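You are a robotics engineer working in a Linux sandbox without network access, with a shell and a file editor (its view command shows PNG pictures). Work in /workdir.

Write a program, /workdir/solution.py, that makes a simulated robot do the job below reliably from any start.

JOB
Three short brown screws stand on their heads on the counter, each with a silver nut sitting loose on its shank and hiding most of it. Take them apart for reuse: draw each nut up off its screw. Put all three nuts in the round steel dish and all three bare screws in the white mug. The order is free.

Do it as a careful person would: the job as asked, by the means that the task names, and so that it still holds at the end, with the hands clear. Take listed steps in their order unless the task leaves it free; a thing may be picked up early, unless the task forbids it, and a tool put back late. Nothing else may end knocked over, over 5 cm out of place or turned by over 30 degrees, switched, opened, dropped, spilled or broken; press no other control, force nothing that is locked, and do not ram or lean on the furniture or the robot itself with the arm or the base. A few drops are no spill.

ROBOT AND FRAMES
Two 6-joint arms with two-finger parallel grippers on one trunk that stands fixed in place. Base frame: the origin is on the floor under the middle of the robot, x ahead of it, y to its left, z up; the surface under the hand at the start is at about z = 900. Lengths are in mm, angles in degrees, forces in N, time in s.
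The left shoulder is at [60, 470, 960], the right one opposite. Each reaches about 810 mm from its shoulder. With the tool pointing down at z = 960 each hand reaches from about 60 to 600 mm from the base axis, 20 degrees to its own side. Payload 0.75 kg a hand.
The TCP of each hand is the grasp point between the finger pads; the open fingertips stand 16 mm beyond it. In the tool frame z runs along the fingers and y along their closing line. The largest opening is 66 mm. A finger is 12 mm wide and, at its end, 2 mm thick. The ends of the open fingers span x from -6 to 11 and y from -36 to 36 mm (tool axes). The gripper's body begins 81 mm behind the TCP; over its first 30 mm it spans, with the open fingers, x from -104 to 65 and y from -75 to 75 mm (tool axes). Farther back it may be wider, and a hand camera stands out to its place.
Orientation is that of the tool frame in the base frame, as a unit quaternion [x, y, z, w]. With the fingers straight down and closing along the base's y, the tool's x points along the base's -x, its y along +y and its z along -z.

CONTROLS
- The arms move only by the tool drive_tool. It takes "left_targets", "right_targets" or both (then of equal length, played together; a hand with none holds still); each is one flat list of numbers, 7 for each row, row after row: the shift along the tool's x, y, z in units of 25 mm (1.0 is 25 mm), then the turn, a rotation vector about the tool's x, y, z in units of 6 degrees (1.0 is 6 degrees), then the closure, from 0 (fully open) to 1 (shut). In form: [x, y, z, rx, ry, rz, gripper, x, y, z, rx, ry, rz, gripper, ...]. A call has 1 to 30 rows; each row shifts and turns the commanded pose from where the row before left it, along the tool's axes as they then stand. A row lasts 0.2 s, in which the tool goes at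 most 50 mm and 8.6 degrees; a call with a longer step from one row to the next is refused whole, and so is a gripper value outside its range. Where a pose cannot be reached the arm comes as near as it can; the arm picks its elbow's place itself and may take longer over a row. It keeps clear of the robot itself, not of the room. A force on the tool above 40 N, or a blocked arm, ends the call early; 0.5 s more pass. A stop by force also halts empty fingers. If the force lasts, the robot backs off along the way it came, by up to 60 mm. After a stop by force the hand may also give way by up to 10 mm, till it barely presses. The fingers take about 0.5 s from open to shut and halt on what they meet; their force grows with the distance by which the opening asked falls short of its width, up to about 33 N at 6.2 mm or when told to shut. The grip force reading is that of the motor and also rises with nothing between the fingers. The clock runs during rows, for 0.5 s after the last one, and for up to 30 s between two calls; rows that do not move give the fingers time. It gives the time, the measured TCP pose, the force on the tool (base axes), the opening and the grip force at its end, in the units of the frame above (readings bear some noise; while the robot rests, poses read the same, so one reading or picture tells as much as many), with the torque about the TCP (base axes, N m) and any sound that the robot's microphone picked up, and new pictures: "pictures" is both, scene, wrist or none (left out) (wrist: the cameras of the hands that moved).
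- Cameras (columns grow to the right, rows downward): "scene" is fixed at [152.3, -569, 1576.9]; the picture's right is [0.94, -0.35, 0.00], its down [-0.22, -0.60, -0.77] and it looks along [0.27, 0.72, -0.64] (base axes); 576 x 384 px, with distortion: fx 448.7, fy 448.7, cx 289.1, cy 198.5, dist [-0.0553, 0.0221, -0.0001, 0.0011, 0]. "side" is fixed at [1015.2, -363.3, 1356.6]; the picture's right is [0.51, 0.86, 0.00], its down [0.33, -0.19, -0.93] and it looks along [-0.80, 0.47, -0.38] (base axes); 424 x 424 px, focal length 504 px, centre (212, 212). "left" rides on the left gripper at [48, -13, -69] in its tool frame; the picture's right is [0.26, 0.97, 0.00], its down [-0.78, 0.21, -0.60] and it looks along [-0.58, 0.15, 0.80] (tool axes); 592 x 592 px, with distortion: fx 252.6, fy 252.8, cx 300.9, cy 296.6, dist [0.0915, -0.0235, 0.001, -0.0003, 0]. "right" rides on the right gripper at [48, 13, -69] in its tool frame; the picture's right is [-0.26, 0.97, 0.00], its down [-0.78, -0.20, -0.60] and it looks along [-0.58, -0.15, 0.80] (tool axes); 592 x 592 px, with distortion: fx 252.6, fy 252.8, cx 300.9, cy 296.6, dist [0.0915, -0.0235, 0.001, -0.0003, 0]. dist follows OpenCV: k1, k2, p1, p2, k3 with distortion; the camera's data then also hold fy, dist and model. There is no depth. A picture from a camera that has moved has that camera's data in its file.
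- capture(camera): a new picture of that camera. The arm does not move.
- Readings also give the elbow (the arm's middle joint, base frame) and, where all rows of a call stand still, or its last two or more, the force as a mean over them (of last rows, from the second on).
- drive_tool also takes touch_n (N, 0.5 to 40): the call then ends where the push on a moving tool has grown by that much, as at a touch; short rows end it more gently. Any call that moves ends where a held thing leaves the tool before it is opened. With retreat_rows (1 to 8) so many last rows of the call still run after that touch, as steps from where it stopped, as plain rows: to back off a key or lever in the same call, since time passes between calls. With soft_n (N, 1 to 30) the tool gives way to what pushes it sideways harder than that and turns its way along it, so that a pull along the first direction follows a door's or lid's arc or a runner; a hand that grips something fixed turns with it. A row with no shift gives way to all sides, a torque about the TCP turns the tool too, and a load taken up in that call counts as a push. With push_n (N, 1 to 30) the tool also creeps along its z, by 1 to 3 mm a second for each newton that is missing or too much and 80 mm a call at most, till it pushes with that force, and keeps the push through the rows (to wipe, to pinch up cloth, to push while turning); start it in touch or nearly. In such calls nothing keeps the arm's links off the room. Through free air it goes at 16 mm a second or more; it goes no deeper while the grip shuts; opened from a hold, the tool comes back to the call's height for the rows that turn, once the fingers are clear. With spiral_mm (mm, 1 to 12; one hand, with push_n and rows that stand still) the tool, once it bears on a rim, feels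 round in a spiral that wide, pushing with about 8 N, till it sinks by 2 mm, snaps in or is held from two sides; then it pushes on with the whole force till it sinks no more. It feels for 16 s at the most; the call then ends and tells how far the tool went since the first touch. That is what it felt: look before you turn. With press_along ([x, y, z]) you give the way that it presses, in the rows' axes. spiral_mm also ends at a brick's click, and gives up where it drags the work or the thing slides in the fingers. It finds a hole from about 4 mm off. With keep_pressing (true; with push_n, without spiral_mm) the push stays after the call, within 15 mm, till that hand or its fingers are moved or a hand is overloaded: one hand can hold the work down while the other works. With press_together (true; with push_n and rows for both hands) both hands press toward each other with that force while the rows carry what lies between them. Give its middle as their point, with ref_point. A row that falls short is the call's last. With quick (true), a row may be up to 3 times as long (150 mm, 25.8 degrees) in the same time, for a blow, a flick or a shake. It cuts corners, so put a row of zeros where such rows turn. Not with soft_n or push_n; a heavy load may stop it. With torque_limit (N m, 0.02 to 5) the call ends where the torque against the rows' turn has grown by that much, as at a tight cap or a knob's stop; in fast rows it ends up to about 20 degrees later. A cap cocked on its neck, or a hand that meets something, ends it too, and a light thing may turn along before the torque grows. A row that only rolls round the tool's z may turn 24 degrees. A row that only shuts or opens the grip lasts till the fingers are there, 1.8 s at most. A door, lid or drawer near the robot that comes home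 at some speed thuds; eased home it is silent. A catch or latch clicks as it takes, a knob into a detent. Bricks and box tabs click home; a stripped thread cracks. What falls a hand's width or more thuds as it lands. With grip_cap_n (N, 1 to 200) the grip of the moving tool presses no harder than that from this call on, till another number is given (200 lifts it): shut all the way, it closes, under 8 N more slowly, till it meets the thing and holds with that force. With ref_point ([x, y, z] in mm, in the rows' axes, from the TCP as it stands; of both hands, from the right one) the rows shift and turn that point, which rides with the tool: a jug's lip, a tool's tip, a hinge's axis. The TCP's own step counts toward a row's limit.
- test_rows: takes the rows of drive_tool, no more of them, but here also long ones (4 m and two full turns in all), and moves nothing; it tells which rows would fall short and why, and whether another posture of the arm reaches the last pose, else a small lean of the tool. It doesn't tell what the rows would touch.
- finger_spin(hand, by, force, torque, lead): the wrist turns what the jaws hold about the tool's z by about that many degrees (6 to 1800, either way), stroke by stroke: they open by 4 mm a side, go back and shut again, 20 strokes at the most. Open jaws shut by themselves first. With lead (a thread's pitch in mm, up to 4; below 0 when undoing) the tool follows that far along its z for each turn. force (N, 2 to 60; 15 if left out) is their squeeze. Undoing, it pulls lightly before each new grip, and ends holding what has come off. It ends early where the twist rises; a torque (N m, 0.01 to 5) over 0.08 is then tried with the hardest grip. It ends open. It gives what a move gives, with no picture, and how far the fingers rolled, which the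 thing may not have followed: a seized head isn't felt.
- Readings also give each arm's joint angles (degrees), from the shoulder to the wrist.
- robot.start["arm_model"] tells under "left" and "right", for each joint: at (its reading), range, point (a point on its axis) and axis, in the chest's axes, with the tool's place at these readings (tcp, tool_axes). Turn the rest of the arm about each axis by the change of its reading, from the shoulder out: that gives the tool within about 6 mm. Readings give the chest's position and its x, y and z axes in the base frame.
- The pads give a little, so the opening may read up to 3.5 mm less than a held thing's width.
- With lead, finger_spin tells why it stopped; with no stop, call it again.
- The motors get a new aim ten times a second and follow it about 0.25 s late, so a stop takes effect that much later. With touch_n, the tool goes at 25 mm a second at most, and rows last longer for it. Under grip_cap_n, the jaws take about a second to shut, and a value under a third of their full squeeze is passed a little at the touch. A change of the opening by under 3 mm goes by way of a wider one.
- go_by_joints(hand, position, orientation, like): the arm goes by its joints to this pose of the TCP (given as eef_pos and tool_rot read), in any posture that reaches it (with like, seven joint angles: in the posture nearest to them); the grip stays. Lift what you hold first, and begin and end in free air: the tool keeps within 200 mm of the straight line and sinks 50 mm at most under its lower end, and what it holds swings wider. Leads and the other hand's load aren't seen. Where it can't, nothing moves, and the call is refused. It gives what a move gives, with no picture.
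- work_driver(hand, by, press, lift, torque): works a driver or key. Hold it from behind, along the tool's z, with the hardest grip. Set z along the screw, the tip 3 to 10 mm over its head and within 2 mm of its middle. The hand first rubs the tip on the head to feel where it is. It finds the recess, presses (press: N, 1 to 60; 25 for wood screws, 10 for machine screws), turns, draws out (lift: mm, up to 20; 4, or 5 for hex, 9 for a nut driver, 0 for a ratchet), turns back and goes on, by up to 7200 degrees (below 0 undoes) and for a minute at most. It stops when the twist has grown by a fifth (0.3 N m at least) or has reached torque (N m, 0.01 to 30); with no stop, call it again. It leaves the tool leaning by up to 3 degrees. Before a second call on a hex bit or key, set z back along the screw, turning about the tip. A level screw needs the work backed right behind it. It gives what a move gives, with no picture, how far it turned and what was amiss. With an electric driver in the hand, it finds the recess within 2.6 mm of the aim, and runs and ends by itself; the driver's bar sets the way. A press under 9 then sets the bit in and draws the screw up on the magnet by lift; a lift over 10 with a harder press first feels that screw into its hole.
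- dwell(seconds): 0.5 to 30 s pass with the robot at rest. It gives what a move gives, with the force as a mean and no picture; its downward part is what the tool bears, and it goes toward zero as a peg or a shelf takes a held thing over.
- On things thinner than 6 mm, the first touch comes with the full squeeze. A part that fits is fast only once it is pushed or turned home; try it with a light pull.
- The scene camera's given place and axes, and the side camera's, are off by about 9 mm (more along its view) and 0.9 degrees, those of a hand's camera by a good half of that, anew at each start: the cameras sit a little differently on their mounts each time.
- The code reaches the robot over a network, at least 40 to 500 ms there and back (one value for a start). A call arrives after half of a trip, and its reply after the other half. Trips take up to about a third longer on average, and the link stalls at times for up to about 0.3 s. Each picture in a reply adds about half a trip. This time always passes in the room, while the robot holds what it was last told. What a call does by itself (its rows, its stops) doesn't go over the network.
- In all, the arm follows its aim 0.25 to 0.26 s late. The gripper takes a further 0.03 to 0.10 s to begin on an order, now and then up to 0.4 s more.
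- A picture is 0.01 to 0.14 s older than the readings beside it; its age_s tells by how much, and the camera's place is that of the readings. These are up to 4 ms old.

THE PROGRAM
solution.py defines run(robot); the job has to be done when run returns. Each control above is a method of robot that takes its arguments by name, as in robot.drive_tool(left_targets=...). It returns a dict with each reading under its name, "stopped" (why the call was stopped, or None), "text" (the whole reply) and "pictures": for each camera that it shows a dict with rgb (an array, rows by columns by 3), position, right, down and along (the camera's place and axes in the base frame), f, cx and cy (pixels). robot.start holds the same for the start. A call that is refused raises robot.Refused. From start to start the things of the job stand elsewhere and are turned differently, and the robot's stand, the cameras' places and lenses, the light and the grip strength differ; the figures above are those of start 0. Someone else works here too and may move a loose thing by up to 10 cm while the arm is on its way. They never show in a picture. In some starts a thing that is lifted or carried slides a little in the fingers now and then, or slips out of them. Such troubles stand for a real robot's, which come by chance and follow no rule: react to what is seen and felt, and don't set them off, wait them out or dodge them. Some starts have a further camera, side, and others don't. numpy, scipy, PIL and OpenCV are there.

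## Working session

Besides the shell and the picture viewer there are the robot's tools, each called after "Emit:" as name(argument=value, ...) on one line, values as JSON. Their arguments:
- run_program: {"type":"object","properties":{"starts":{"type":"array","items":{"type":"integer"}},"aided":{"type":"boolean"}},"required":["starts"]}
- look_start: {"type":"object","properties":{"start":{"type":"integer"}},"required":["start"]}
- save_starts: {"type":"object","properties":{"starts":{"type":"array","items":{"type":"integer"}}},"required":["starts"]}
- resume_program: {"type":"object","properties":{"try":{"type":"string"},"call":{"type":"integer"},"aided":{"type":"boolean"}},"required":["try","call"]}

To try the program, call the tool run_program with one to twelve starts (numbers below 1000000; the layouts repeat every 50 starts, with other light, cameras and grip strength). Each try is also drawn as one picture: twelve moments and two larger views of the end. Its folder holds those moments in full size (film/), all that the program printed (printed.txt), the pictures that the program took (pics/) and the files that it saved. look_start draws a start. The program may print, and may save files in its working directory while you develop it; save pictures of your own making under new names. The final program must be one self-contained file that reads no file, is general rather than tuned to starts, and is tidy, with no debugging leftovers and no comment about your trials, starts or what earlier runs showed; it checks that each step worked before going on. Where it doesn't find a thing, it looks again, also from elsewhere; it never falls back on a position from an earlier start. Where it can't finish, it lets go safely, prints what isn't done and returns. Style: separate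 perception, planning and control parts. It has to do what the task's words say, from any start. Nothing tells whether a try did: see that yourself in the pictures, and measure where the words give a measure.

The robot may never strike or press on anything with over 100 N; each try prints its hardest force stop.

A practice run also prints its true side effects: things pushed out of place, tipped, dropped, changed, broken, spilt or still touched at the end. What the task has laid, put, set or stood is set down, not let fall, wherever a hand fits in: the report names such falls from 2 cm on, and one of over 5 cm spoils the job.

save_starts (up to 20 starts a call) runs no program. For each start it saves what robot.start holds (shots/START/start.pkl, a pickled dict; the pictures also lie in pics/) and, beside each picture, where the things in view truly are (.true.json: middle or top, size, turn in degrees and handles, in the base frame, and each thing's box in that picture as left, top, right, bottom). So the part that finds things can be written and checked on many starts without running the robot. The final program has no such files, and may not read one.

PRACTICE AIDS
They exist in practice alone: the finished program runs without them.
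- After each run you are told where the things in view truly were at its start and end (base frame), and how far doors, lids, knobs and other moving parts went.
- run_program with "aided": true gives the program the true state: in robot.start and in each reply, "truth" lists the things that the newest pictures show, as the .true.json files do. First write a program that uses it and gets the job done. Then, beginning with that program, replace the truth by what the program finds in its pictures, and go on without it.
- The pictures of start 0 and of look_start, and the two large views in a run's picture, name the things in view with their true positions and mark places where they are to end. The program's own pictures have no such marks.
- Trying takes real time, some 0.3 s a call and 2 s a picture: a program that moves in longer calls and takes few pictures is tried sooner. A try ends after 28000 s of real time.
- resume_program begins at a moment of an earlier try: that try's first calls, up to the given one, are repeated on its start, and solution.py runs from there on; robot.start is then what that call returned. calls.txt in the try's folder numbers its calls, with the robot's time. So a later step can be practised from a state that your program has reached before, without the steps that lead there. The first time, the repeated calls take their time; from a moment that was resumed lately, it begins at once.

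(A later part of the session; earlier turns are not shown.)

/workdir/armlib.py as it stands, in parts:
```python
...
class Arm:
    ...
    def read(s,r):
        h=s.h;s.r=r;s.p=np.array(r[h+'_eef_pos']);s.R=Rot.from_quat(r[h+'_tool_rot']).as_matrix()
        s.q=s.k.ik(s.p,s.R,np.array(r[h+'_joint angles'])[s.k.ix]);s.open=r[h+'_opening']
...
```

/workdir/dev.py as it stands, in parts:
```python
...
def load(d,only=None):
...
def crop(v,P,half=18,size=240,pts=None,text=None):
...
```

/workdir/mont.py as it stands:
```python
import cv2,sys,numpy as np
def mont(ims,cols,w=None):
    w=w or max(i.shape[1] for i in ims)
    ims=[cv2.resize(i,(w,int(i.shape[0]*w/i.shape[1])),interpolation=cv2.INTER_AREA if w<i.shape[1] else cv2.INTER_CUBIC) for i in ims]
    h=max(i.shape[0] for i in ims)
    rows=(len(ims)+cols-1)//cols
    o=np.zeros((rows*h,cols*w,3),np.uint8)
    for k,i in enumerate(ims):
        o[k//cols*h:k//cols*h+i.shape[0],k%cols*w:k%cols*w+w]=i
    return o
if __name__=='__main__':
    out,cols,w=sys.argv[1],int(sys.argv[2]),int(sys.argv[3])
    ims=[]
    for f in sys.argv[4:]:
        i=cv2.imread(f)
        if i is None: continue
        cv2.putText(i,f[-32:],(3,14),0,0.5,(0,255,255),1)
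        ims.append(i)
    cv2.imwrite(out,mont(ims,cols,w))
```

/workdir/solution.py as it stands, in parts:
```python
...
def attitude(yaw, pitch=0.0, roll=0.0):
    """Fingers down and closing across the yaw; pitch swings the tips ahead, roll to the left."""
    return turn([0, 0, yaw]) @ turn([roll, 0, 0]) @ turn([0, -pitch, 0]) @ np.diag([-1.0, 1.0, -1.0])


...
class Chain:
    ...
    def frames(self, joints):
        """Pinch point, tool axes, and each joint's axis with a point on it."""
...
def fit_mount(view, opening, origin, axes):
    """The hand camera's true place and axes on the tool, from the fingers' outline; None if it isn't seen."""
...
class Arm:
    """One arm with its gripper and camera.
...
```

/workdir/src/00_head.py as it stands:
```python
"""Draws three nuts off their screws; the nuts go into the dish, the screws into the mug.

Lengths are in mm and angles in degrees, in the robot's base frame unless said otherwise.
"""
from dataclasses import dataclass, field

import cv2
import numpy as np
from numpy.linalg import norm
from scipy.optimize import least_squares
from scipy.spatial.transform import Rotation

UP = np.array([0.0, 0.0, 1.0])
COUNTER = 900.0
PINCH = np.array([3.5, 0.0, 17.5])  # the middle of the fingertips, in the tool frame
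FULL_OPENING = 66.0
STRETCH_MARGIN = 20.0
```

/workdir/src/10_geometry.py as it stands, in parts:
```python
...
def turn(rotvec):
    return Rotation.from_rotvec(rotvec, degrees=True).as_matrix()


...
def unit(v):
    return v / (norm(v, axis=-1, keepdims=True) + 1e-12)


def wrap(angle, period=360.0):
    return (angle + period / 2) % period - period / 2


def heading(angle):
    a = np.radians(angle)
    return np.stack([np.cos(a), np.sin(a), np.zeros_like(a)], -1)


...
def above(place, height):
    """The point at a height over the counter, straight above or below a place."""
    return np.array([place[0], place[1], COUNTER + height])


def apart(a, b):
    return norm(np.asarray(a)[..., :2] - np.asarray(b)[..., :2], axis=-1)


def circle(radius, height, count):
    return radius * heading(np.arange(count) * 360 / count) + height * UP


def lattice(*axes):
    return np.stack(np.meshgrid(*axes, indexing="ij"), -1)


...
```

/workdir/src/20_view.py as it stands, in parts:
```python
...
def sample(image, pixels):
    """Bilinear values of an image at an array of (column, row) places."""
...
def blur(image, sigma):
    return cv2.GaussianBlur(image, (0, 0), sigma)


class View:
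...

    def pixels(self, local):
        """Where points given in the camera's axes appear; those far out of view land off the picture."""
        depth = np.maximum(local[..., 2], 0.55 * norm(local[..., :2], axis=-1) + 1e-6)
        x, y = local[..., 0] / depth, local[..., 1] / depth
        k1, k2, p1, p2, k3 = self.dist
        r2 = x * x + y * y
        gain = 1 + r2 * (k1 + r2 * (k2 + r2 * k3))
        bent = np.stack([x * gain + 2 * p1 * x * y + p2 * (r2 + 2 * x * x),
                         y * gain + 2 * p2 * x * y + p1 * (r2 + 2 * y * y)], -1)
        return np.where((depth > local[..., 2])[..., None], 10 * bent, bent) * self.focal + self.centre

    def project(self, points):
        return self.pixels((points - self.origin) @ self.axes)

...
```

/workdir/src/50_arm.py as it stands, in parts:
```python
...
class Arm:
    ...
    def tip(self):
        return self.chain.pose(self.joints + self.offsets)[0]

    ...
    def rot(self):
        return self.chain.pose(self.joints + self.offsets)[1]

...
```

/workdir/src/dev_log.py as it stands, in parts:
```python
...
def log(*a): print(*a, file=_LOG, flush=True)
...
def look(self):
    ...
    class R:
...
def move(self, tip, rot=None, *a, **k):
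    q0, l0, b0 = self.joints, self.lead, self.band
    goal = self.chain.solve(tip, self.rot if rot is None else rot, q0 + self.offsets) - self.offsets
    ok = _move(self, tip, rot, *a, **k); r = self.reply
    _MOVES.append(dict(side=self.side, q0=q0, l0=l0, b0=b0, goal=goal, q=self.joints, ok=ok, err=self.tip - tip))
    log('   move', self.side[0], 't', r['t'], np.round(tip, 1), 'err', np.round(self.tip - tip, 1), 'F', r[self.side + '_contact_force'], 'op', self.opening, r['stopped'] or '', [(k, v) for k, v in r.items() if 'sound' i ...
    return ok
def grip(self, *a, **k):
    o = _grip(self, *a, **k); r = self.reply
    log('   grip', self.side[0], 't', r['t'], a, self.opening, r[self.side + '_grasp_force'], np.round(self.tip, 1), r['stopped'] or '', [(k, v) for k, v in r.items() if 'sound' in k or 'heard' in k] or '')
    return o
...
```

View /workdir/v/a.png

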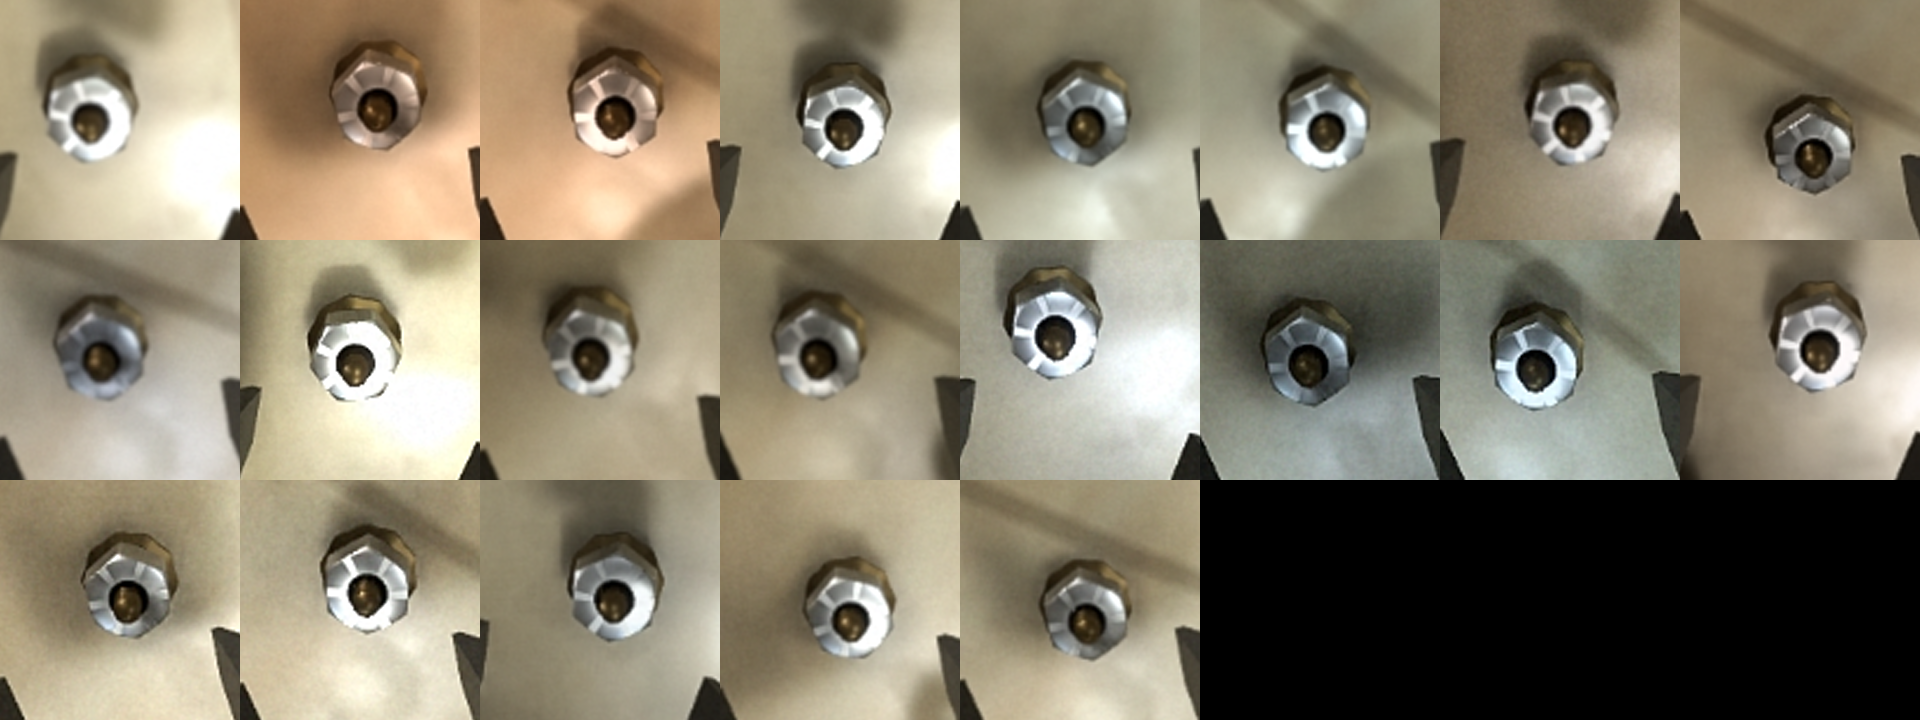

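View /workdir/v/b.png

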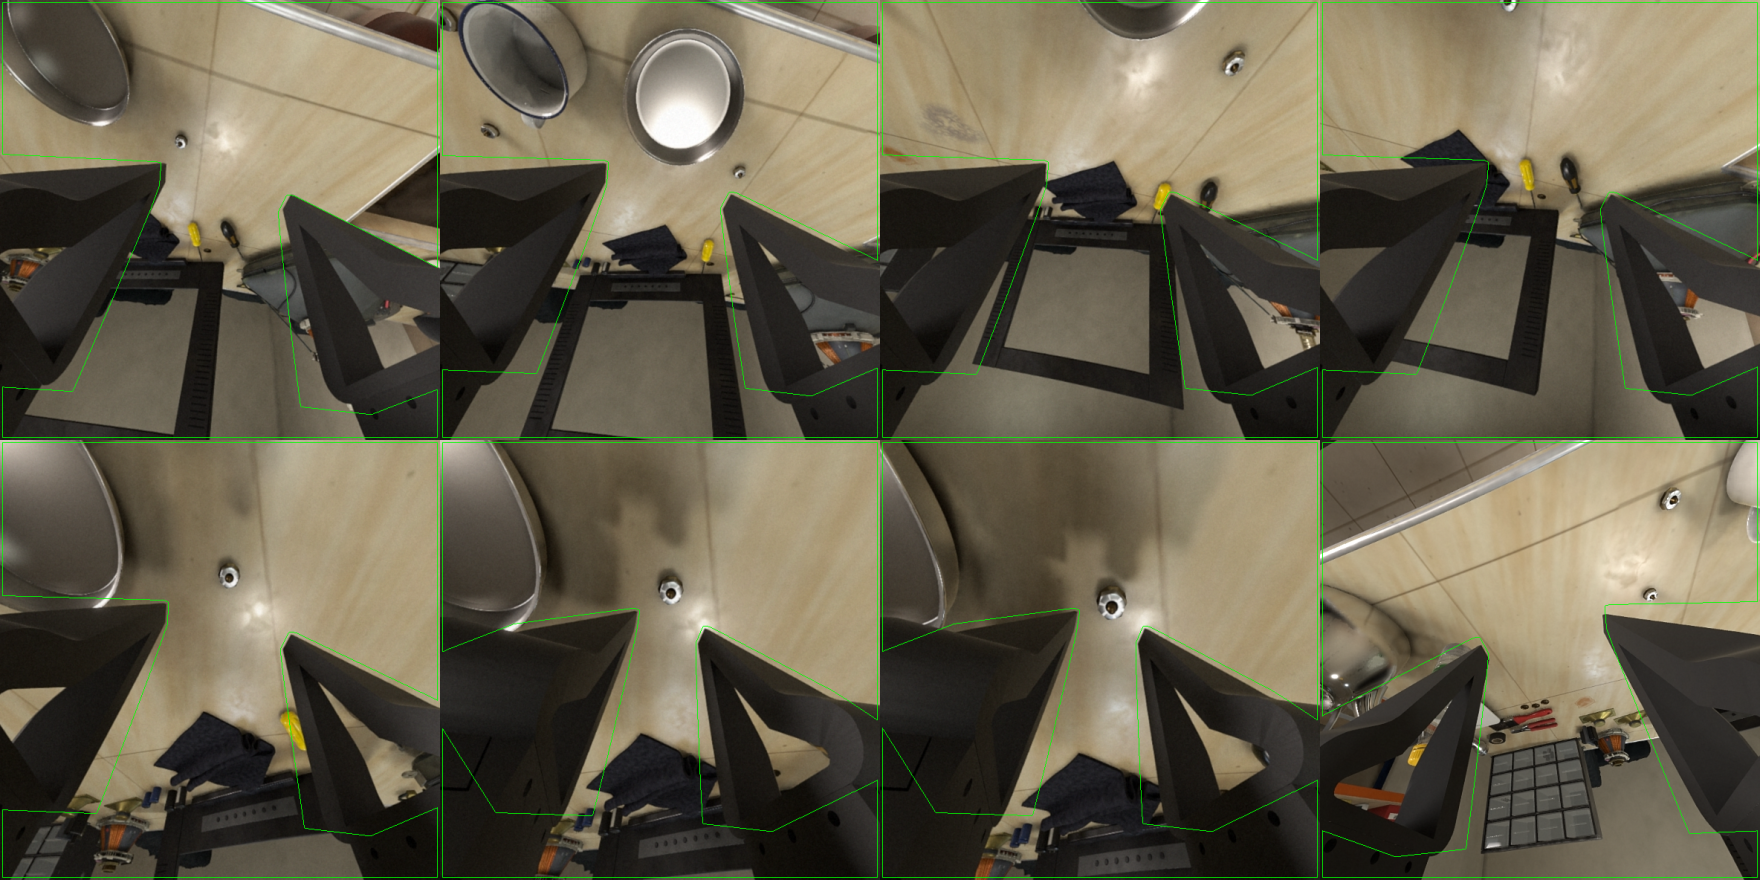

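```bash
cd /workdir; cat > src/25_parts.py <<'E'
def slopes(view, sigma=0.7):
    """Relative change per pixel of brightness and of blueness, along columns and rows."""
    rgb = blur(view.rgb, sigma)
    level = blur(rgb.mean(2), 6) + 25
    planes = rgb.mean(2), 1.5 * (rgb[..., 2] - rgb[..., 0] * (blur(rgb[..., 2], 6) + 5) / (blur(rgb[..., 0], 6) + 5))
    return np.dstack([np.gradient(plane, axis=axis) / level for plane in planes for axis in (1, 0)])


def edge_support(view, points, tangents, dark_inside):
    """How well (0 to 1) the picture shows an edge at each point, and whether the point is in view."""
    pixels = view.project(points)
    along = unit(view.project(points + 0.2 * tangents) - pixels)
    slope = sample(view.slopes, pixels)
    across = slope[..., 1::2] * along[..., :1] - slope[..., 0::2] * along[..., 1:]
    lengthwise = slope[..., 0::2] * along[..., :1] + slope[..., 1::2] * along[..., 1:]
    strength = np.where(dark_inside & (across[..., 0] < 0), 0, norm(across, axis=-1))
    strength = np.maximum(strength - 0.7 * norm(lengthwise, axis=-1), 0)
    return strength / (strength + 0.06), sample(view.clear, pixels) > 0.99


def ring_edge(radius, height, count):
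    return circle(radius, height, count), np.cross(UP, circle(1, 0, count))


def nut_edges(yaw, eye, base):
    """The six edges of the nut's top and the rim of its hole."""
    faces = heading(yaw + np.repeat(np.arange(6) * 60.0, 5))
    along = np.cross(UP, faces)
    reach = np.tile(np.linspace(-3.9, 3.9, 5), 6)[:, None]
    top = NUT_WIDTH / 2 * faces + reach * along + (base + NUT_HEIGHT - 0.04 * reach ** 2) * UP
    hole, round_hole = ring_edge(HOLE_RADIUS, base + NUT_HEIGHT, 18)
    shown = (unit(hole[:, :2]) @ unit(eye[:2]) > -0.3) | (base == 0)
    return [(top, along, False), (hole[shown], round_hole[shown], True)]


def screw_edges(eye):
    """The outline of a bare screw, in its own frame: the rim of its head and the sides of its shank."""
    rim, round_rim = ring_edge(HEAD_RADIUS, 0.5, 30)
    side = unit(np.cross(UP, eye))
    shank_end = SCREW_LENGTH * norm(eye[:2]) / max(abs(eye[2]), 1e-3)
    shown = (abs(rim @ side) > 3.5) | (rim @ eye * eye[2] > 0) | (shank_end < HEAD_RADIUS - 1)
    edges = [(rim[shown], round_rim[shown] * np.sign(eye[2]), True)]
    heights = np.linspace(7, 19, 7)
    heights = heights[heights / SCREW_LENGTH * shank_end > HEAD_RADIUS + 1][:, None]
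    for sign in (1, -1):
        edges.append((heights * UP + sign * SHANK_WIDTH / 2 * side, sign * UP + 0 * heights, True))
    return edges


def part_edges(kind, yaw, eye):
    """A part's visible edges, from the middle of its foot: points, tangents, and whether it's dark inside."""
    if kind == "nut":
        edges = nut_edges(yaw, eye, 0.0)
    elif kind == "stack":
        rim, round_rim = ring_edge(HEAD_RADIUS, 0.5, 30)
        shown = norm((rim + eye / eye[2] * np.array([6, 10, 14])[:, None, None])[..., :2], axis=-1).min(0) > 9.8
        edges = nut_edges(yaw, eye, HEAD_HEIGHT) + [(rim[shown], round_rim[shown], True)]
    elif kind == "screw":
        edges = screw_edges(eye)
    else:
        lie = turn([0, 0, yaw]) @ turn([0, 90 + LYING_SLANT, 0])
        lift = HEAD_RADIUS * np.cos(np.radians(LYING_SLANT)) * UP
        edges = [(points @ lie.T + lift, tangents @ lie.T, dark) for points, tangents, dark in screw_edges(eye @ lie)]
    return (np.vstack([edge[0] for edge in edges]), np.vstack([edge[1] for edge in edges]),
            np.concatenate([np.full(len(edge[0]), edge[2]) for edge in edges]))


@dataclass
class Sighting:
    kind: str
    place: np.ndarray  # the middle of the thing's foot
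    score: float
    view: View
    yaw: float = 0.0


def match_scores(view, edges, places):
    points, tangents, dark = edges
    support, shown = edge_support(view, places[:, None] + points, tangents, dark)
    return np.where(shown, support, 0.2).mean(1)


def fit_part(view, kind, near, span, yaw=None):
    """Fits a part's edges within `span` of a place; its distance from the camera follows from its size."""
    eye = unit(view.origin - near)
    step = max(0.7, 0.8 * norm(view.origin - near) / view.focal[0])
    period = SYMMETRY[kind]
    yaws = [yaw] if yaw is not None else np.arange(0, period, 10.0) if period else [0.0]
    reach = np.arange(-span, span + step, step)
    places = near + lattice(reach, reach, [0.0]).reshape(-1, 3)
    for turn_step, depth_step in ((5, 2.0), (5, 2.0), (3, 1.5), (2, 0.8), (1, 0.4), (0, 0)):
        scores = np.array([match_scores(view, part_edges(kind, y, eye), places) for y in yaws])
        i, j = np.unravel_index(scores.argmax(), scores.shape)
        place, yaw, step = places[j], yaws[i], 0.6 * step
        reach = np.arange(-2, 3.0)
        ray = unit(view.origin - place - SIGHT_HEIGHT[kind] * UP)
        places = place + lattice(reach * step, reach * step, reach * depth_step).reshape(-1, 3) @ [[1, 0, 0], [0, 1, 0], ray]
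        yaws = yaw + turn_step * np.array([-1, 0, 1] if period else [0])
    return Sighting(kind, place, scores.max(), view, yaw)


E
python3 - <<'E'
s=open('/workdir/src/00_head.py').read()
s=s.replace('''STRETCH_MARGIN = 20.0
''','''STRETCH_MARGIN = 28.0

NUT_WIDTH, NUT_HEIGHT, HOLE_RADIUS = 16.2, 8.0, 3.8
HEAD_RADIUS, HEAD_HEIGHT, SHANK_WIDTH, SCREW_LENGTH, LYING_SLANT = 10.3, 6.0, 5.0, 22.0, 27.0
SYMMETRY = {"stack": 60, "nut": 60, "screw": 0, "lying screw": 360}
SIGHT_HEIGHT = {"stack": 12.0, "nut": 8.0, "screw": 1.0, "lying screw": 8.0, "mug": 78.5, "dish": 41.5}
''').replace('from dataclasses import dataclass, field\n','from dataclasses import dataclass, field\nfrom functools import cached_property\n')
open('/workdir/src/00_head.py','w').write(s)
s=open('/workdir/src/25_parts.py').read()
a=s.index('def slopes');b=s.index('def edge_support')
s=s[b:];open('/workdir/src/25_parts.py','w').write(s)
s=open('/workdir/src/20_view.py').read()
s=s.replace('''    def pixels(self, local):''','''    @cached_property
    def slopes(self):
        """Relative change per pixel of brightness and of blueness, along columns and rows."""
        sharp, soft = blur(self.rgb, 0.7), blur(self.rgb, 6) + 5
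        planes = sharp.mean(2), 1.5 * (sharp[..., 2] - sharp[..., 0] * soft[..., 2] / soft[..., 0])
        return np.dstack([np.gradient(plane, axis=axis) / (soft.mean(2) + 20) for plane in planes for axis in (1, 0)])

    def pixels(self, local):''')
open('/workdir/src/20_view.py','w').write(s)
E
cat > t1.py <<'E'
from dev import *
import dev,time
ims=[];F=[]
for d in sorted(glob.glob('runs/004_*')):
  s,V,M=load(d,lambda r:r['tip'][2]<1020)
  N=np.array([t['centre'] for t in s['truth'] if t['name']=='nut']);o=''
  for v in V:
    c=above(N[apart(N,v.tip).argmin()],0);t=time.time()
    f=fit_part(v,'stack',c,20);F.append(f)
    o+=' %5.1f y%3d s%.2f'%(f.place[2]-900,wrap(f.yaw,60),f.score)+(' |' if v.tip[2]<960 else '')
    if v.tip[2]<955: ims.append(crop(v,f.place+8*UP,15,pts=f.place+part_edges('stack',f.yaw,unit(v.origin-f.place))[0]))
  print(o)
print(time.time()-t)
cv2.imwrite('v/a.png',mont(ims[:16],8))
for nm,vals in (('HOLE_RADIUS',(3.4,3.5,3.6,3.7,3.8,3.9,4)),('HEAD_RADIUS',(9.9,10.1,10.2,10.3,10.4,10.5,10.7)),('NUT_WIDTH',(15.8,16,16.2,16.4,16.6))):
  o=getattr(dev,nm);r=[]
  for x in vals:
    setattr(dev,nm,x);r.append(np.mean([fit_part(f.view,'stack',f.place,.5,f.yaw).score for f in F if f.view.tip[2]<980]))
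  setattr(dev,nm,o);print(nm,vals,np.array(r)*100)
E
python3 t1.py
```

```text
   2.4 y 12 s0.64   4.2 y  0 s0.63   1.9 y  0 s0.63 |   1.7 y  0 s0.67   7.3 y  1 s0.63   3.8 y  0 s0.60 |   0.1 y -1 s0.69   1.5 y -4 s0.66   1.5 y -1 s0.61 |
   3.0 y -3 s0.68   0.4 y -1 s0.67   0.4 y -1 s0.66 |   0.5 y -4 s0.66   1.1 y -1 s0.62   4.1 y -2 s0.62 |  -1.9 y -2 s0.68  -1.9 y -2 s0.66  -1.5 y -2 s0.60 |
   1.6 y 11 s0.65  -5.7 y-29 s0.65   5.2 y  1 s0.62 |  -8.7 y-24 s0.66   0.0 y  4 s0.64  -4.7 y  2 s0.64  -8.5 y  4 s0.65   0.0 y  3 s0.61   3.3 y  4 s0.58 |
  -0.1 y  8 s0.65   0.9 y  4 s0.64   1.5 y  5 s0.65   2.7 y  3 s0.61   2.7 y  4 s0.61   1.1 y  3 s0.61   4.3 y  5 s0.61   1.9 y  4 s0.60   1.5 y  5 s0.57 |
  -1.8 y 23 s0.68  -1.9 y  9 s0.65   2.3 y -3 s0.66 |  -1.0 y -1 s0.63   1.1 y  1 s0.63  -1.1 y  1 s0.61 |   2.0 y -1 s0.63   2.9 y -2 s0.64   4.5 y  2 s0.59 |
   3.0 y 18 s0.66   5.8 y  5 s0.66   1.9 y  5 s0.64 |   2.5 y -3 s0.72  -0.6 y -3 s0.67   2.8 y  0 s0.63 |  -1.7 y -2 s0.70  -0.2 y -3 s0.69   0.8 y -5 s0.65 |
   6.5 y  1 s0.68   3.4 y  1 s0.67   1.0 y  2 s0.66 |   1.6 y -5 s0.67   3.8 y -4 s0.65  -0.6 y -4 s0.64 |  -0.5 y-17 s0.68   0.0 y  1 s0.67  -0.4 y-19 s0.62 |
   4.7 y  1 s0.69   2.5 y  0 s0.68   3.4 y  0 s0.67 |   1.1 y -4 s0.65   1.5 y -3 s0.61  -1.1 y  2 s0.61 |  -3.4 y-18 s0.63  -1.0 y -4 s0.60  -2.2 y -1 s0.59 |
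0.6706867218017578
HOLE_RADIUS (3.4, 3.5, 3.6, 3.7, 3.8, 3.9, 4) [61.68 62.2  62.64 62.97 63.24 63.44 63.48]
HEAD_RADIUS (9.9, 10.1, 10.2, 10.3, 10.4, 10.5, 10.7) [64.86 64.12 63.67 63.24 62.89 62.64 61.93]
NUT_WIDTH (15.8, 16, 16.2, 16.4, 16.6) [62.57 62.97 63.24 63.45 63.75]
```

View /workdir/v/a.png

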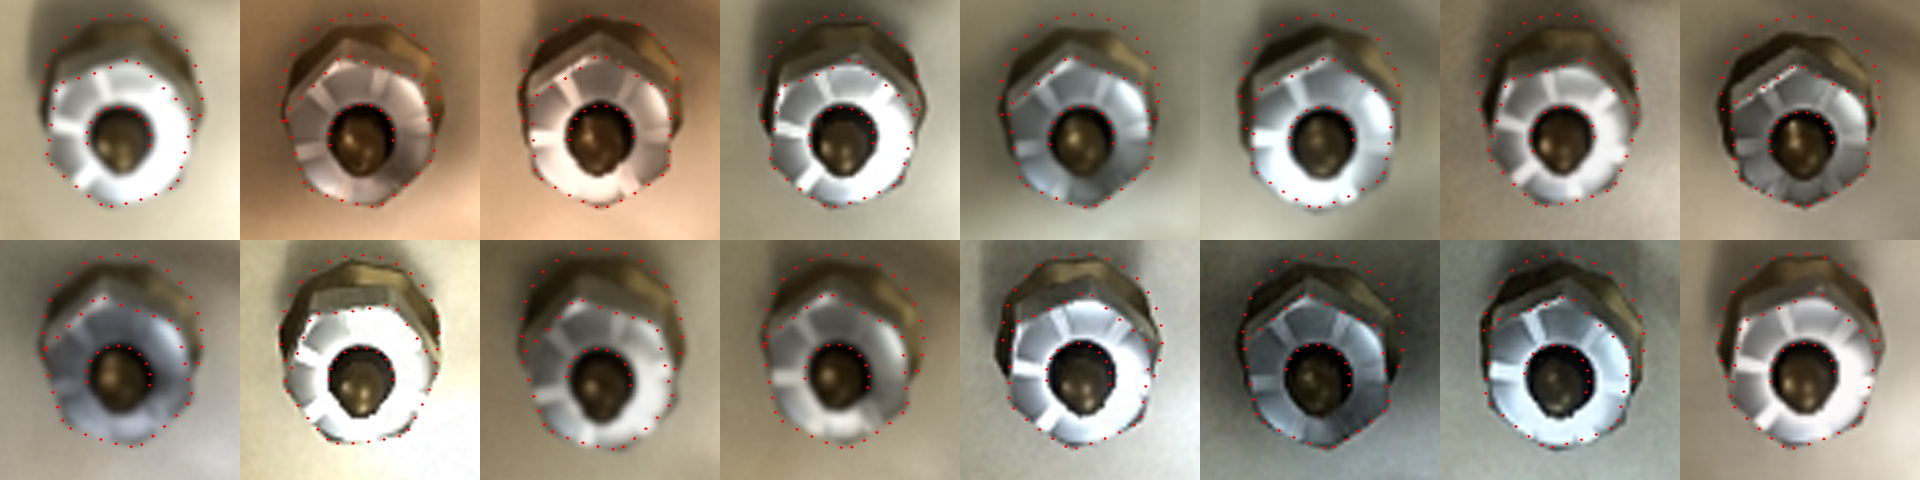

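```bash
cd /workdir; sed -i 's/ring_edge(HEAD_RADIUS, 0.5, 30)/ring_edge(HEAD_RADIUS, RIM_HEIGHT, 30)/; s/0.04 \* reach \*\* 2/CH * reach ** 2 - CH0/' src/25_parts.py; sed -i 's/^SYMMETRY/RIM_HEIGHT, CH, CH0 = 3.0, 0.0, 0.0\nSYMMETRY/' src/00_head.py
cat > t2.py <<'E'
from dev import *
import dev,time
ims=[];F=[]
for d in sorted(glob.glob('runs/004_*')):
  s,V,M=load(d,lambda r:r['tip'][2]<965)
  N=np.array([t['centre'] for t in s['truth'] if t['name']=='nut']);o=''
  for v in V:
    c=above(N[apart(N,v.tip).argmin()],0);F.append(fit_part(v,'stack',c,14,0.))
for rep in range(2):
 for nm,vals in (('RIM_HEIGHT',(1.5,2,2.5,3,3.5,4,4.5)),('CH',(-.02,0,.02,.04)),('CH0',(-.4,0,.4,.8,1.2)),('HOLE_RADIUS',(3.5,3.6,3.7,3.8,3.9,4)),('HEAD_RADIUS',(9.7,9.9,10.1,10.3,10.5,10.7))):
  o=getattr(dev,nm);r=[]
  for x in vals:
    setattr(dev,nm,x);r.append(np.mean([fit_part(f.view,'stack',f.place,.7,f.yaw).score for f in F]))
  setattr(dev,nm,vals[np.argmax(r)])
  if rep:print(nm,vals,np.array(r)*100)
F=[fit_part(f.view,'stack',f.place,2) for f in F]
print(np.array([f.place[2]-900 for f in F]).reshape(-1,3).T,np.array([wrap(f.yaw,60) for f in F]).reshape(-1,3).T)
for f in F[:16]:v=f.view;ims.append(crop(v,f.place+8*UP,15,pts=f.place+part_edges('stack',f.yaw,unit(v.origin-f.place))[0]))
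cv2.imwrite('v/a.png',mont(ims,8))
E
python3 t2.py
```

```text
RIM_HEIGHT (1.5, 2, 2.5, 3, 3.5, 4, 4.5) [64.75 65.43 65.97 66.4  66.69 66.9  67.03]
CH (-0.02, 0, 0.02, 0.04) [66.91 67.03 67.05 67.  ]
CH0 (-0.4, 0, 0.4, 0.8, 1.2) [66.89 67.05 67.02 66.85 66.49]
HOLE_RADIUS (3.5, 3.6, 3.7, 3.8, 3.9, 4) [66.47 66.76 66.98 67.07 67.05 66.93]
HEAD_RADIUS (9.7, 9.9, 10.1, 10.3, 10.5, 10.7) [65.99 66.66 67.07 66.75 66.17 65.28]
[[ 5.32  4.1   5.23  4.65  3.04  5.43  4.91]
 [ 4.64  3.    1.91  3.31  5.29  4.69 -0.  ]
 [ 5.55  0.75  4.13  5.29  2.73  6.09  3.55]] [[ 1. -1.  1. -3.  6.  1.  0.]
 [ 0. -3.  5.  1. -3. -3. -7.]
 [-2. -2.  5.  1. -3. -4. -2.]]
```

View /workdir/v/a.png

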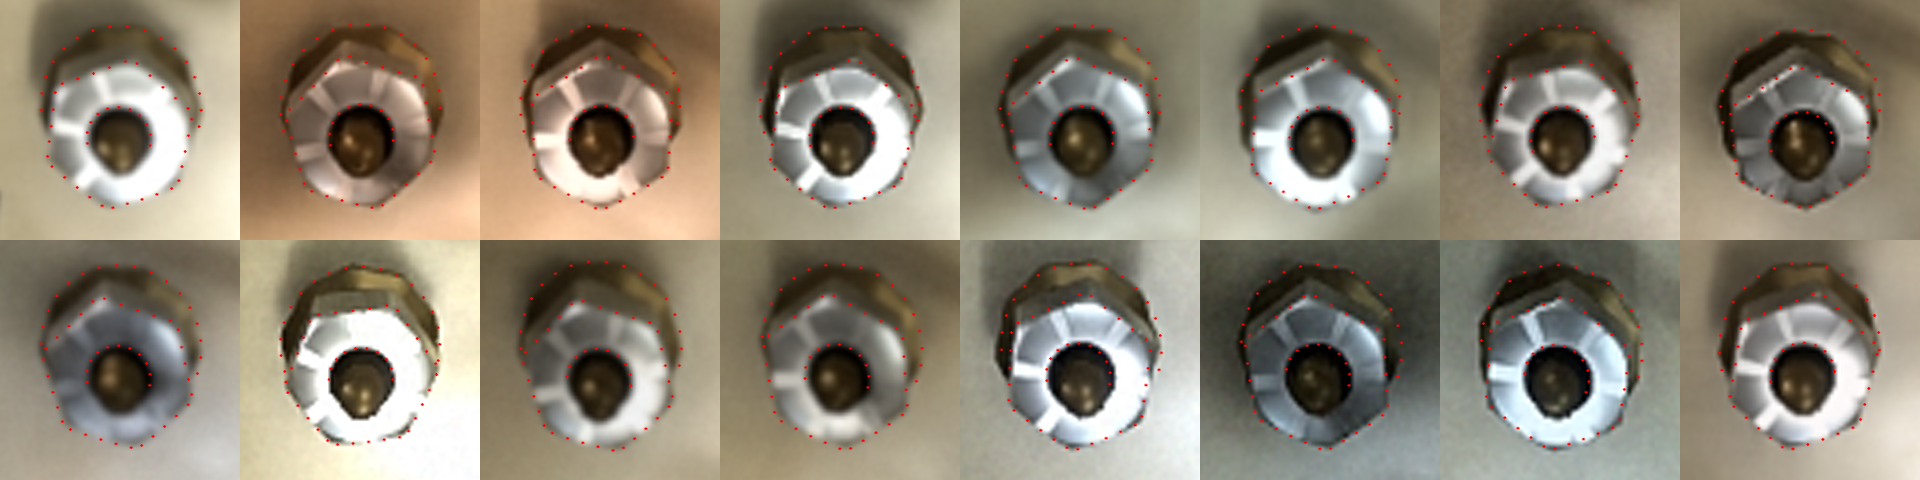

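```bash
cd /workdir; sed -i 's/ - CH \* reach \*\* 2 - CH0//' src/25_parts.py; sed -i 's/^RIM_HEIGHT, CH, CH0.*/RIM_HEIGHT = 4.5/; s/= 10.3, 6.0, 5.0/= 10.1, 6.0, 5.0/' src/00_head.py
cat > src/35_atlas.py <<'E'
@dataclass(eq=False)
class Track:
    """The sightings of one thing while it stays where it is."""
    kind: str
    place: np.ndarray
    yaw: float = 0.0
    rows: list = field(default_factory=list)


class Atlas:
    """Fuses sightings into the places of things and, with them, into the errors of the joint readings."""

    OFFSET_SPREAD = np.array([0.6, 0.8, 0.8, 2.0, 2.0, 2.0])
    HEIGHT_SPREAD = 2.0

    def __init__(self, arms):
        self.arms = arms
        self.tracks = []

    def add(self, sighting, track=None):
        """Adds a hand camera's sighting to a track, or opens a new one with it."""
        if track is None:
            track = Track(sighting.kind, sighting.place)
            self.tracks.append(track)
        view, lift = sighting.view, SIGHT_HEIGHT[sighting.kind] * UP
        sight = sighting.place + lift - view.origin
        distance, along = norm(sight), np.outer(unit(sight), unit(sight))
        sideways = 0.25 + 1.2 * (distance / 200) ** 3 + (0.6 if sighting.kind in VESSELS else 0)
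        weight = (np.eye(3) - along) / sideways + along / (0.5 + sideways + 3 * (distance / 200) ** 3)
        _, _, axes, points = view.arm.chain.frames(view.joints + view.offsets)
        drift = np.radians(np.cross(axes, sighting.place + lift - points)).T
        row = np.zeros((3, 16))
        row[:, :3] = np.eye(3)
        first = 3 + 6 * self.arms.index(view.arm)
        row[:, first:first + 6] = -drift
        row[:, 15] = sighting.place - drift @ view.offsets
        track.rows.append(weight @ row)
        track.yaw = sighting.yaw
        self.solve()
        return track

    def solve(self):
        on_counter = np.r_[UP, np.zeros(12), COUNTER] / self.HEIGHT_SPREAD
        systems = [np.vstack(track.rows + [on_counter]) for track in self.tracks]
        weights = [np.ones(len(system)) for system in systems]
        for _ in range(4):
            normals = [system.T @ (system * weight[:, None]) for system, weight in zip(systems, weights)]
            gains = [np.linalg.solve(normal[:3, :3], normal[:3, 3:]) for normal in normals]
            shared = sum(normal[3:, 3:] - normal[3:, :3] @ gain for normal, gain in zip(normals, gains))
            offsets = np.linalg.solve(shared[:12, :12] + np.diag(np.tile(self.OFFSET_SPREAD, 2) ** -2), shared[:12, 12])
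            for i, (track, gain) in enumerate(zip(self.tracks, gains)):
                track.place = gain @ np.r_[-offsets, 1]
                weights[i] = 1 / (1 + (systems[i] @ np.r_[track.place, offsets, -1] / 2.5) ** 2)
        for arm, own in zip(self.arms, offsets.reshape(2, 6)):
            arm.offsets = own


E
echo 'VESSELS = ("mug", "dish")' >> src/00_head.py
cat > exp2.py <<'E'
def run(robot):
    A={s:Arm(robot,s) for s in ('left','right')};at=Atlas(list(A.values()))
    N=[t['centre'] for t in robot.start['truth'] if t['name']=='nut']
    for s,g in (('left',1),('right',-1)):
        A[s].move(np.array([330,g*330,1130.]),attitude(0,8))
    for s,g in (('left',1),('right',-1)):
        a=A[s];v=a.look();a.mount=fit_mount(v,a.opening,*a.stated_mount)
        cs=[c for c in N if c[1]*g>0]
        if not cs:continue
        c=above(min(cs),0);R=attitude(-g*30 if g>0 else -30)
        def see(kind,tr,near=None,span=4):
            f=fit_part(a.look(),kind,tr.place if tr else near,span);_VIEWS[-1]['kind']=kind;_VIEWS[-1]['near']=f.place
            tr=at.add(f,tr);log(kind,f.place,'%.2f %.0f'%(f.score,f.yaw),'track',tr.place,'rel',tr.place-a.tip,a.offsets);return tr
        def orbit(kind,tr):
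            for d in ([25,0,45],[0,25,45],[-20,0,45],[0,-25,45],[0,0,45],[0,0,28]):
                a.move(tr.place+R@(np.array(d)*[-1,1,-1]),R,step=10);tr=see(kind,tr)
        def grasp(kind,tr,h,op):
            a.grip(op)
            a.move(tr.place+(h+9)*UP,R,step=5);see(kind,tr,span=2)
            for i in range(3):
                a.move(tr.place+h*UP,R,step=3);see(kind,tr,span=2)
                if norm(a.tip-tr.place-h*UP)<1.3:break
            a.grip(0);a.look();log(a.reply['truth'])
        a.move(above(c,110),attitude(-g*30,10));tr=see('stack',None,c,20)
        a.move(above(c,90),R);a.grip(56);orbit('stack',tr);grasp('stack',tr,8.5,32)
        a.move(a.tip+24*UP,step=3);a.look();log(a.reply['truth'])
        spot=tr.place+[0,g*55,0]
        a.move(spot+32*UP,step=10);a.look();a.move(spot+4*UP,step=5);a.look();a.grip(32);a.look();a.move(spot+45*UP,step=10);a.grip(56)
        tn=see('nut',None,spot,8);orbit('nut',tn);grasp('nut',tn,3,32);a.move(a.tip+10*UP,step=3);a.move(a.tip-10*UP,step=3);a.grip(32);a.move(spot+45*UP,step=10);a.grip(56)
        a.move(tr.place+45*UP,step=10);ts=see('screw',None,tr.place,8);orbit('screw',ts)
        a.move(ts.place+R@[45,0,-25],R,step=10);a.look();a.move(ts.place+28*UP,R,step=10)
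        grasp('screw',ts,10,28);a.move(a.tip+30*UP,step=5);a.look();log(a.reply['truth'])
        a.move(a.tip-29*UP,step=5);a.grip(24);a.look();a.move(a.tip+90*UP);a.grip(66);a.look()
        a.move(np.array([330,g*330,1130.]),attitude(0,8))
E
cat > mk.sh <<'E'
cat src/[0-9]* $1 src/dev_log.py > solution.py; python3 -m py_compile solution.py
E
sh mk.sh exp2.py
```

```text
(no output)
```

Emit:
run_program(starts=[0,9,13,19], aided=true)

```text
start 0: the program ran to its end; ended at 234 s after 192 calls; force stops 0; side effects: none; picture: runs/005_start0/film.png
truly, at the start (base frame, mm): nut middle [490.0, -210.0, 910.0], turned -90.0 degrees; steel parts dish middle [504.0, 87.0, 921.0], turned -76.0 degrees; tube screw middle [490.0, -210.0, 911.0], turned -90.0 degrees; enamel mug middle [424.0, -82.0, 940.0], turned -25.0 degrees; nut middle [360.0, -200.0, 910.0], turned -90.0 degrees; tube screw middle [360.0, -200.0, 911.0], turned -90.0 degrees; nut middle [450.0, 210.0, 910.0], turned -90.0 degrees; tube screw middle [450.0, 210.0, 911.0], turned -90.0 degrees
truly, at the end (base frame, mm): nut middle [490.0, -210.0, 910.0], turned -90.0 degrees; steel parts dish middle [422.0, 83.0, 921.0], turned -78.0 degrees; tube screw middle [490.0, -210.0, 911.0], turned -90.0 degrees; enamel mug middle [424.0, -82.0, 940.0], turned -25.0 degrees; nut middle [361.0, -255.0, 904.0], turned -90.0 degrees; tube screw middle [360.0, -200.0, 911.0], turned -93.0 degrees; nut middle [450.0, 266.0, 904.0], turned -90.0 degrees; tube screw middle [451.0, 209.0, 911.0], turned -93.0 degrees; lid middle [490.0, -605.0, 1110.0], turned -90.0 degrees; water bottle middle [490.0, -605.0, 1006.0], turned -90.0 degrees; flat screwdriver middle [727.0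, 387.0, 912.0], turned 32.0 degrees

start 9: the program ran to its end; ended at 262 s after 198 calls; force stops 1, the hardest at 40 N; side effects: none; picture: runs/005_start9/film.png
truly, at the start (base frame, mm): nut middle [490.0, -210.0, 910.0], turned -90.0 degrees; steel parts dish middle [379.0, 94.0, 921.0], turned 10.0 degrees; tube screw middle [490.0, -210.0, 911.0], turned -90.0 degrees; enamel mug middle [454.0, -82.0, 940.0], turned -155.0 degrees; nut middle [360.0, -200.0, 910.0], turned -90.0 degrees; tube screw middle [360.0, -200.0, 911.0], turned -90.0 degrees; nut middle [450.0, 210.0, 910.0], turned -90.0 degrees; tube screw middle [450.0, 210.0, 911.0], turned -90.0 degrees
truly, at the end (base frame, mm): nut middle [490.0, -210.0, 910.0], turned -90.0 degrees; steel parts dish middle [379.0, 94.0, 921.0], turned 10.0 degrees; tube screw middle [490.0, -210.0, 911.0], turned -90.0 degrees; enamel mug middle [454.0, -82.0, 940.0], turned -155.0 degrees; nut middle [360.0, -257.0, 910.0], turned -95.0 degrees; tube screw middle [362.0, -256.0, 911.0], turned -96.0 degrees; nut middle [450.0, 268.0, 904.0], turned -90.0 degrees; tube screw middle [449.0, 210.0, 911.0], turned -97.0 degrees; lid middle [490.0, -605.0, 1110.0], turned -90.0 degrees; water bottle middle [490.0, -605.0, 1006.0], turned -90.0 degrees; flat screwdriver middle [727.0, 387.0, 912.0], turned 32.0 degrees; kettle lid middle [378.0, -755.0, 1037.0], turned 180.0 degrees

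start 13: the program ran to its end; ended at 210 s after 188 calls; force stops 0; side effects: none; picture: runs/005_start13/film.png
truly, at the start (base frame, mm): nut middle [490.0, -210.0, 910.0], turned -90.0 degrees; steel parts dish middle [517.0, 74.0, 921.0], turned 21.0 degrees; tube screw middle [490.0, -210.0, 911.0], turned -90.0 degrees; enamel mug middle [448.0, -84.0, 940.0], turned -177.0 degrees; nut middle [360.0, -200.0, 910.0], turned -90.0 degrees; tube screw middle [360.0, -200.0, 911.0], turned -90.0 degrees; nut middle [450.0, 210.0, 910.0], turned -90.0 degrees; tube screw middle [450.0, 210.0, 911.0], turned -90.0 degrees
truly, at the end (base frame, mm): nut middle [490.0, -210.0, 910.0], turned -90.0 degrees; steel parts dish middle [517.0, 74.0, 921.0], turned 21.0 degrees; tube screw middle [490.0, -210.0, 911.0], turned -90.0 degrees; enamel mug middle [448.0, -84.0, 940.0], turned -177.0 degrees; nut middle [358.0, -255.0, 904.0], turned -90.0 degrees; tube screw middle [360.0, -199.0, 911.0], turned -98.0 degrees; nut middle [452.0, 268.0, 904.0], turned -91.0 degrees; tube screw middle [451.0, 209.0, 911.0], turned -93.0 degrees; lid middle [490.0, -605.0, 1110.0], turned -90.0 degrees; water bottle middle [490.0, -605.0, 1006.0], turned -90.0 degrees; kettle lid middle [378.0, -755.0, 1037.0], turned 180.0 degrees; flat screwdriver middle [727.0, 387.0, 912.0], turned 32.0 degrees

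start 19: the program ran to its end; ended at 308 s after 194 calls; force stops 0; side effects: none; picture: runs/005_start19/film.png
truly, at the start (base frame, mm): nut middle [490.0, -260.0, 910.0], turned -90.0 degrees; steel parts dish middle [394.0, 17.0, 921.0], turned -100.0 degrees; tube screw middle [490.0, -260.0, 911.0], turned -90.0 degrees; enamel mug middle [409.0, -153.0, 940.0], turned -73.0 degrees; nut middle [360.0, -250.0, 910.0], turned -90.0 degrees; tube screw middle [360.0, -250.0, 911.0], turned -90.0 degrees; nut middle [450.0, 160.0, 910.0], turned -90.0 degrees; tube screw middle [450.0, 160.0, 911.0], turned -90.0 degrees
truly, at the end (base frame, mm): nut middle [490.0, -260.0, 910.0], turned -90.0 degrees; steel parts dish middle [394.0, 17.0, 921.0], turned -100.0 degrees; tube screw middle [490.0, -260.0, 911.0], turned -90.0 degrees; enamel mug middle [409.0, -153.0, 940.0], turned -73.0 degrees; nut middle [358.0, -306.0, 904.0], turned -88.0 degrees; tube screw middle [361.0, -248.0, 911.0], turned -92.0 degrees; nut middle [450.0, 213.0, 904.0], turned -89.0 degrees; tube screw middle [450.0, 157.0, 911.0], turned -92.0 degrees; lid middle [490.0, -655.0, 1110.0], turned -90.0 degrees; water bottle middle [490.0, -655.0, 1006.0], turned -90.0 degrees; flat screwdriver middle [727.0, 337.0, 912.0], turned 32.0 degrees
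```

```bash
cd /workdir; for n in 0 9 13 19; do grep -B1 -h "grip.*(0,)" runs/005_start$n/log.txt | grep -v '^--' | sed 's/^\([a-z]*\) .*rel/\1/; s/\] \[.*/]/; s/grip.*(0,)//; s/\[ *[0-9]\{3\}.*//' | paste - - - - - - ; done; grep -h stopped runs/005*/log.txt | cut -c1-260; grep -h cpu runs/005*/log.txt
python3 -c "
from dev import *
s,V,M=load('runs/005_start0')
last=None
for v in V:
  for t in v.truth:
    if 'dish' in t['name'] and t['centre']!=last: last=t['centre'];print(v.n,v.t,v.tip,last)
ims=[]
for d in ('0','9'):
  s,V,M=load('runs/005_start'+d,lambda r:'kind' not in r and r['tip'][2]<1000 and r['side']=='right')
  ims+=[crop(v,v.tip+v.rot@[-8,0,5],32,text=str(v.n)) for v in V[:8]]
s,V,M=load('runs/005_start13',lambda r:r.get('kind') in ('nut','screw') and r['side']=='left')
ims+=[crop(v,v.near+5*UP,18,text=str(v.n)) for v in V[1:17]]
cv2.imwrite('v/a.png',mont(ims,8))
"
```

```text
stack [ 0.18 -0.21 -9.57]	    15.2 32.9 	nut [-0.49 -0.56 -2.18]	    15.2 32.8 	screw [  1.2    0.05 -10.24]	    4.0 33.1 
stack [ 0.06 -0.07 -8.03]	    15.2 32.9 	nut [ 0.85 -0.5  -2.27]	    15.2 33.1 	screw [  0.04   0.61 -10.47]	    4.0 33.3 
stack [-0.44  0.35 -9.24]	    15.2 33.0 	nut [-0.24 -0.07 -2.88]	    15.2 33.0 	screw [  0.07  -0.8  -10.59]	    4.0 32.5 
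stack [ 0.5   0.31 -9.47]	    4.0 32.9 	nut [ 2.16  2.5  -5.13]	    4.0 33.5 	screw [ -0.52   2.45 -10.72]	    0.0 25.7 
stack [-0.21 -0.67 -8.36]	    15.1 33.2 	nut [ 0.01 -0.07 -3.7 ]	    0.0 24.8 	screw [ 0.43  0.11 -9.63]	    4.0 33.2 
stack [ 0.09  0.08 -8.28]	    15.1 33.2 	nut [ 0.64  0.09 -3.05]	    15.1 32.7 	screw [-0.13 -0.42 -9.98]	    4.0 33.3 
stack [ 0.33  0.69 -8.59]	    15.2 33.5 	nut [ 0.2   0.13 -3.22]	    15.2 32.7 	screw [  0.13   0.91 -10.77]	    4.0 32.7 
stack [ 0.2  -0.11 -8.95]	    15.2 32.8 	nut [-0.11 -0.26 -3.69]	    15.2 32.7 	screw [ -1.82  -2.   -11.47]	    4.0 33.0 
   grip r t 160.5 (0,) 4.0 32.9 [ 357.8 -197.5  911.7] stopped in row 1 (right hand): the force on the tool passed its limit at 40 N (the readings are from after the stop); the commanded pose is now the measured one 
cpu 14.53606378
cpu 14.123612139
cpu 14.947080231
cpu 15.068406522
0 2.7 [ 330.2   330.15 1127.6 ] [504.0, 87.0, 921.0]
2 15.2 [470.97 206.39 945.33] [422.0, 83.0, 921.0]
```

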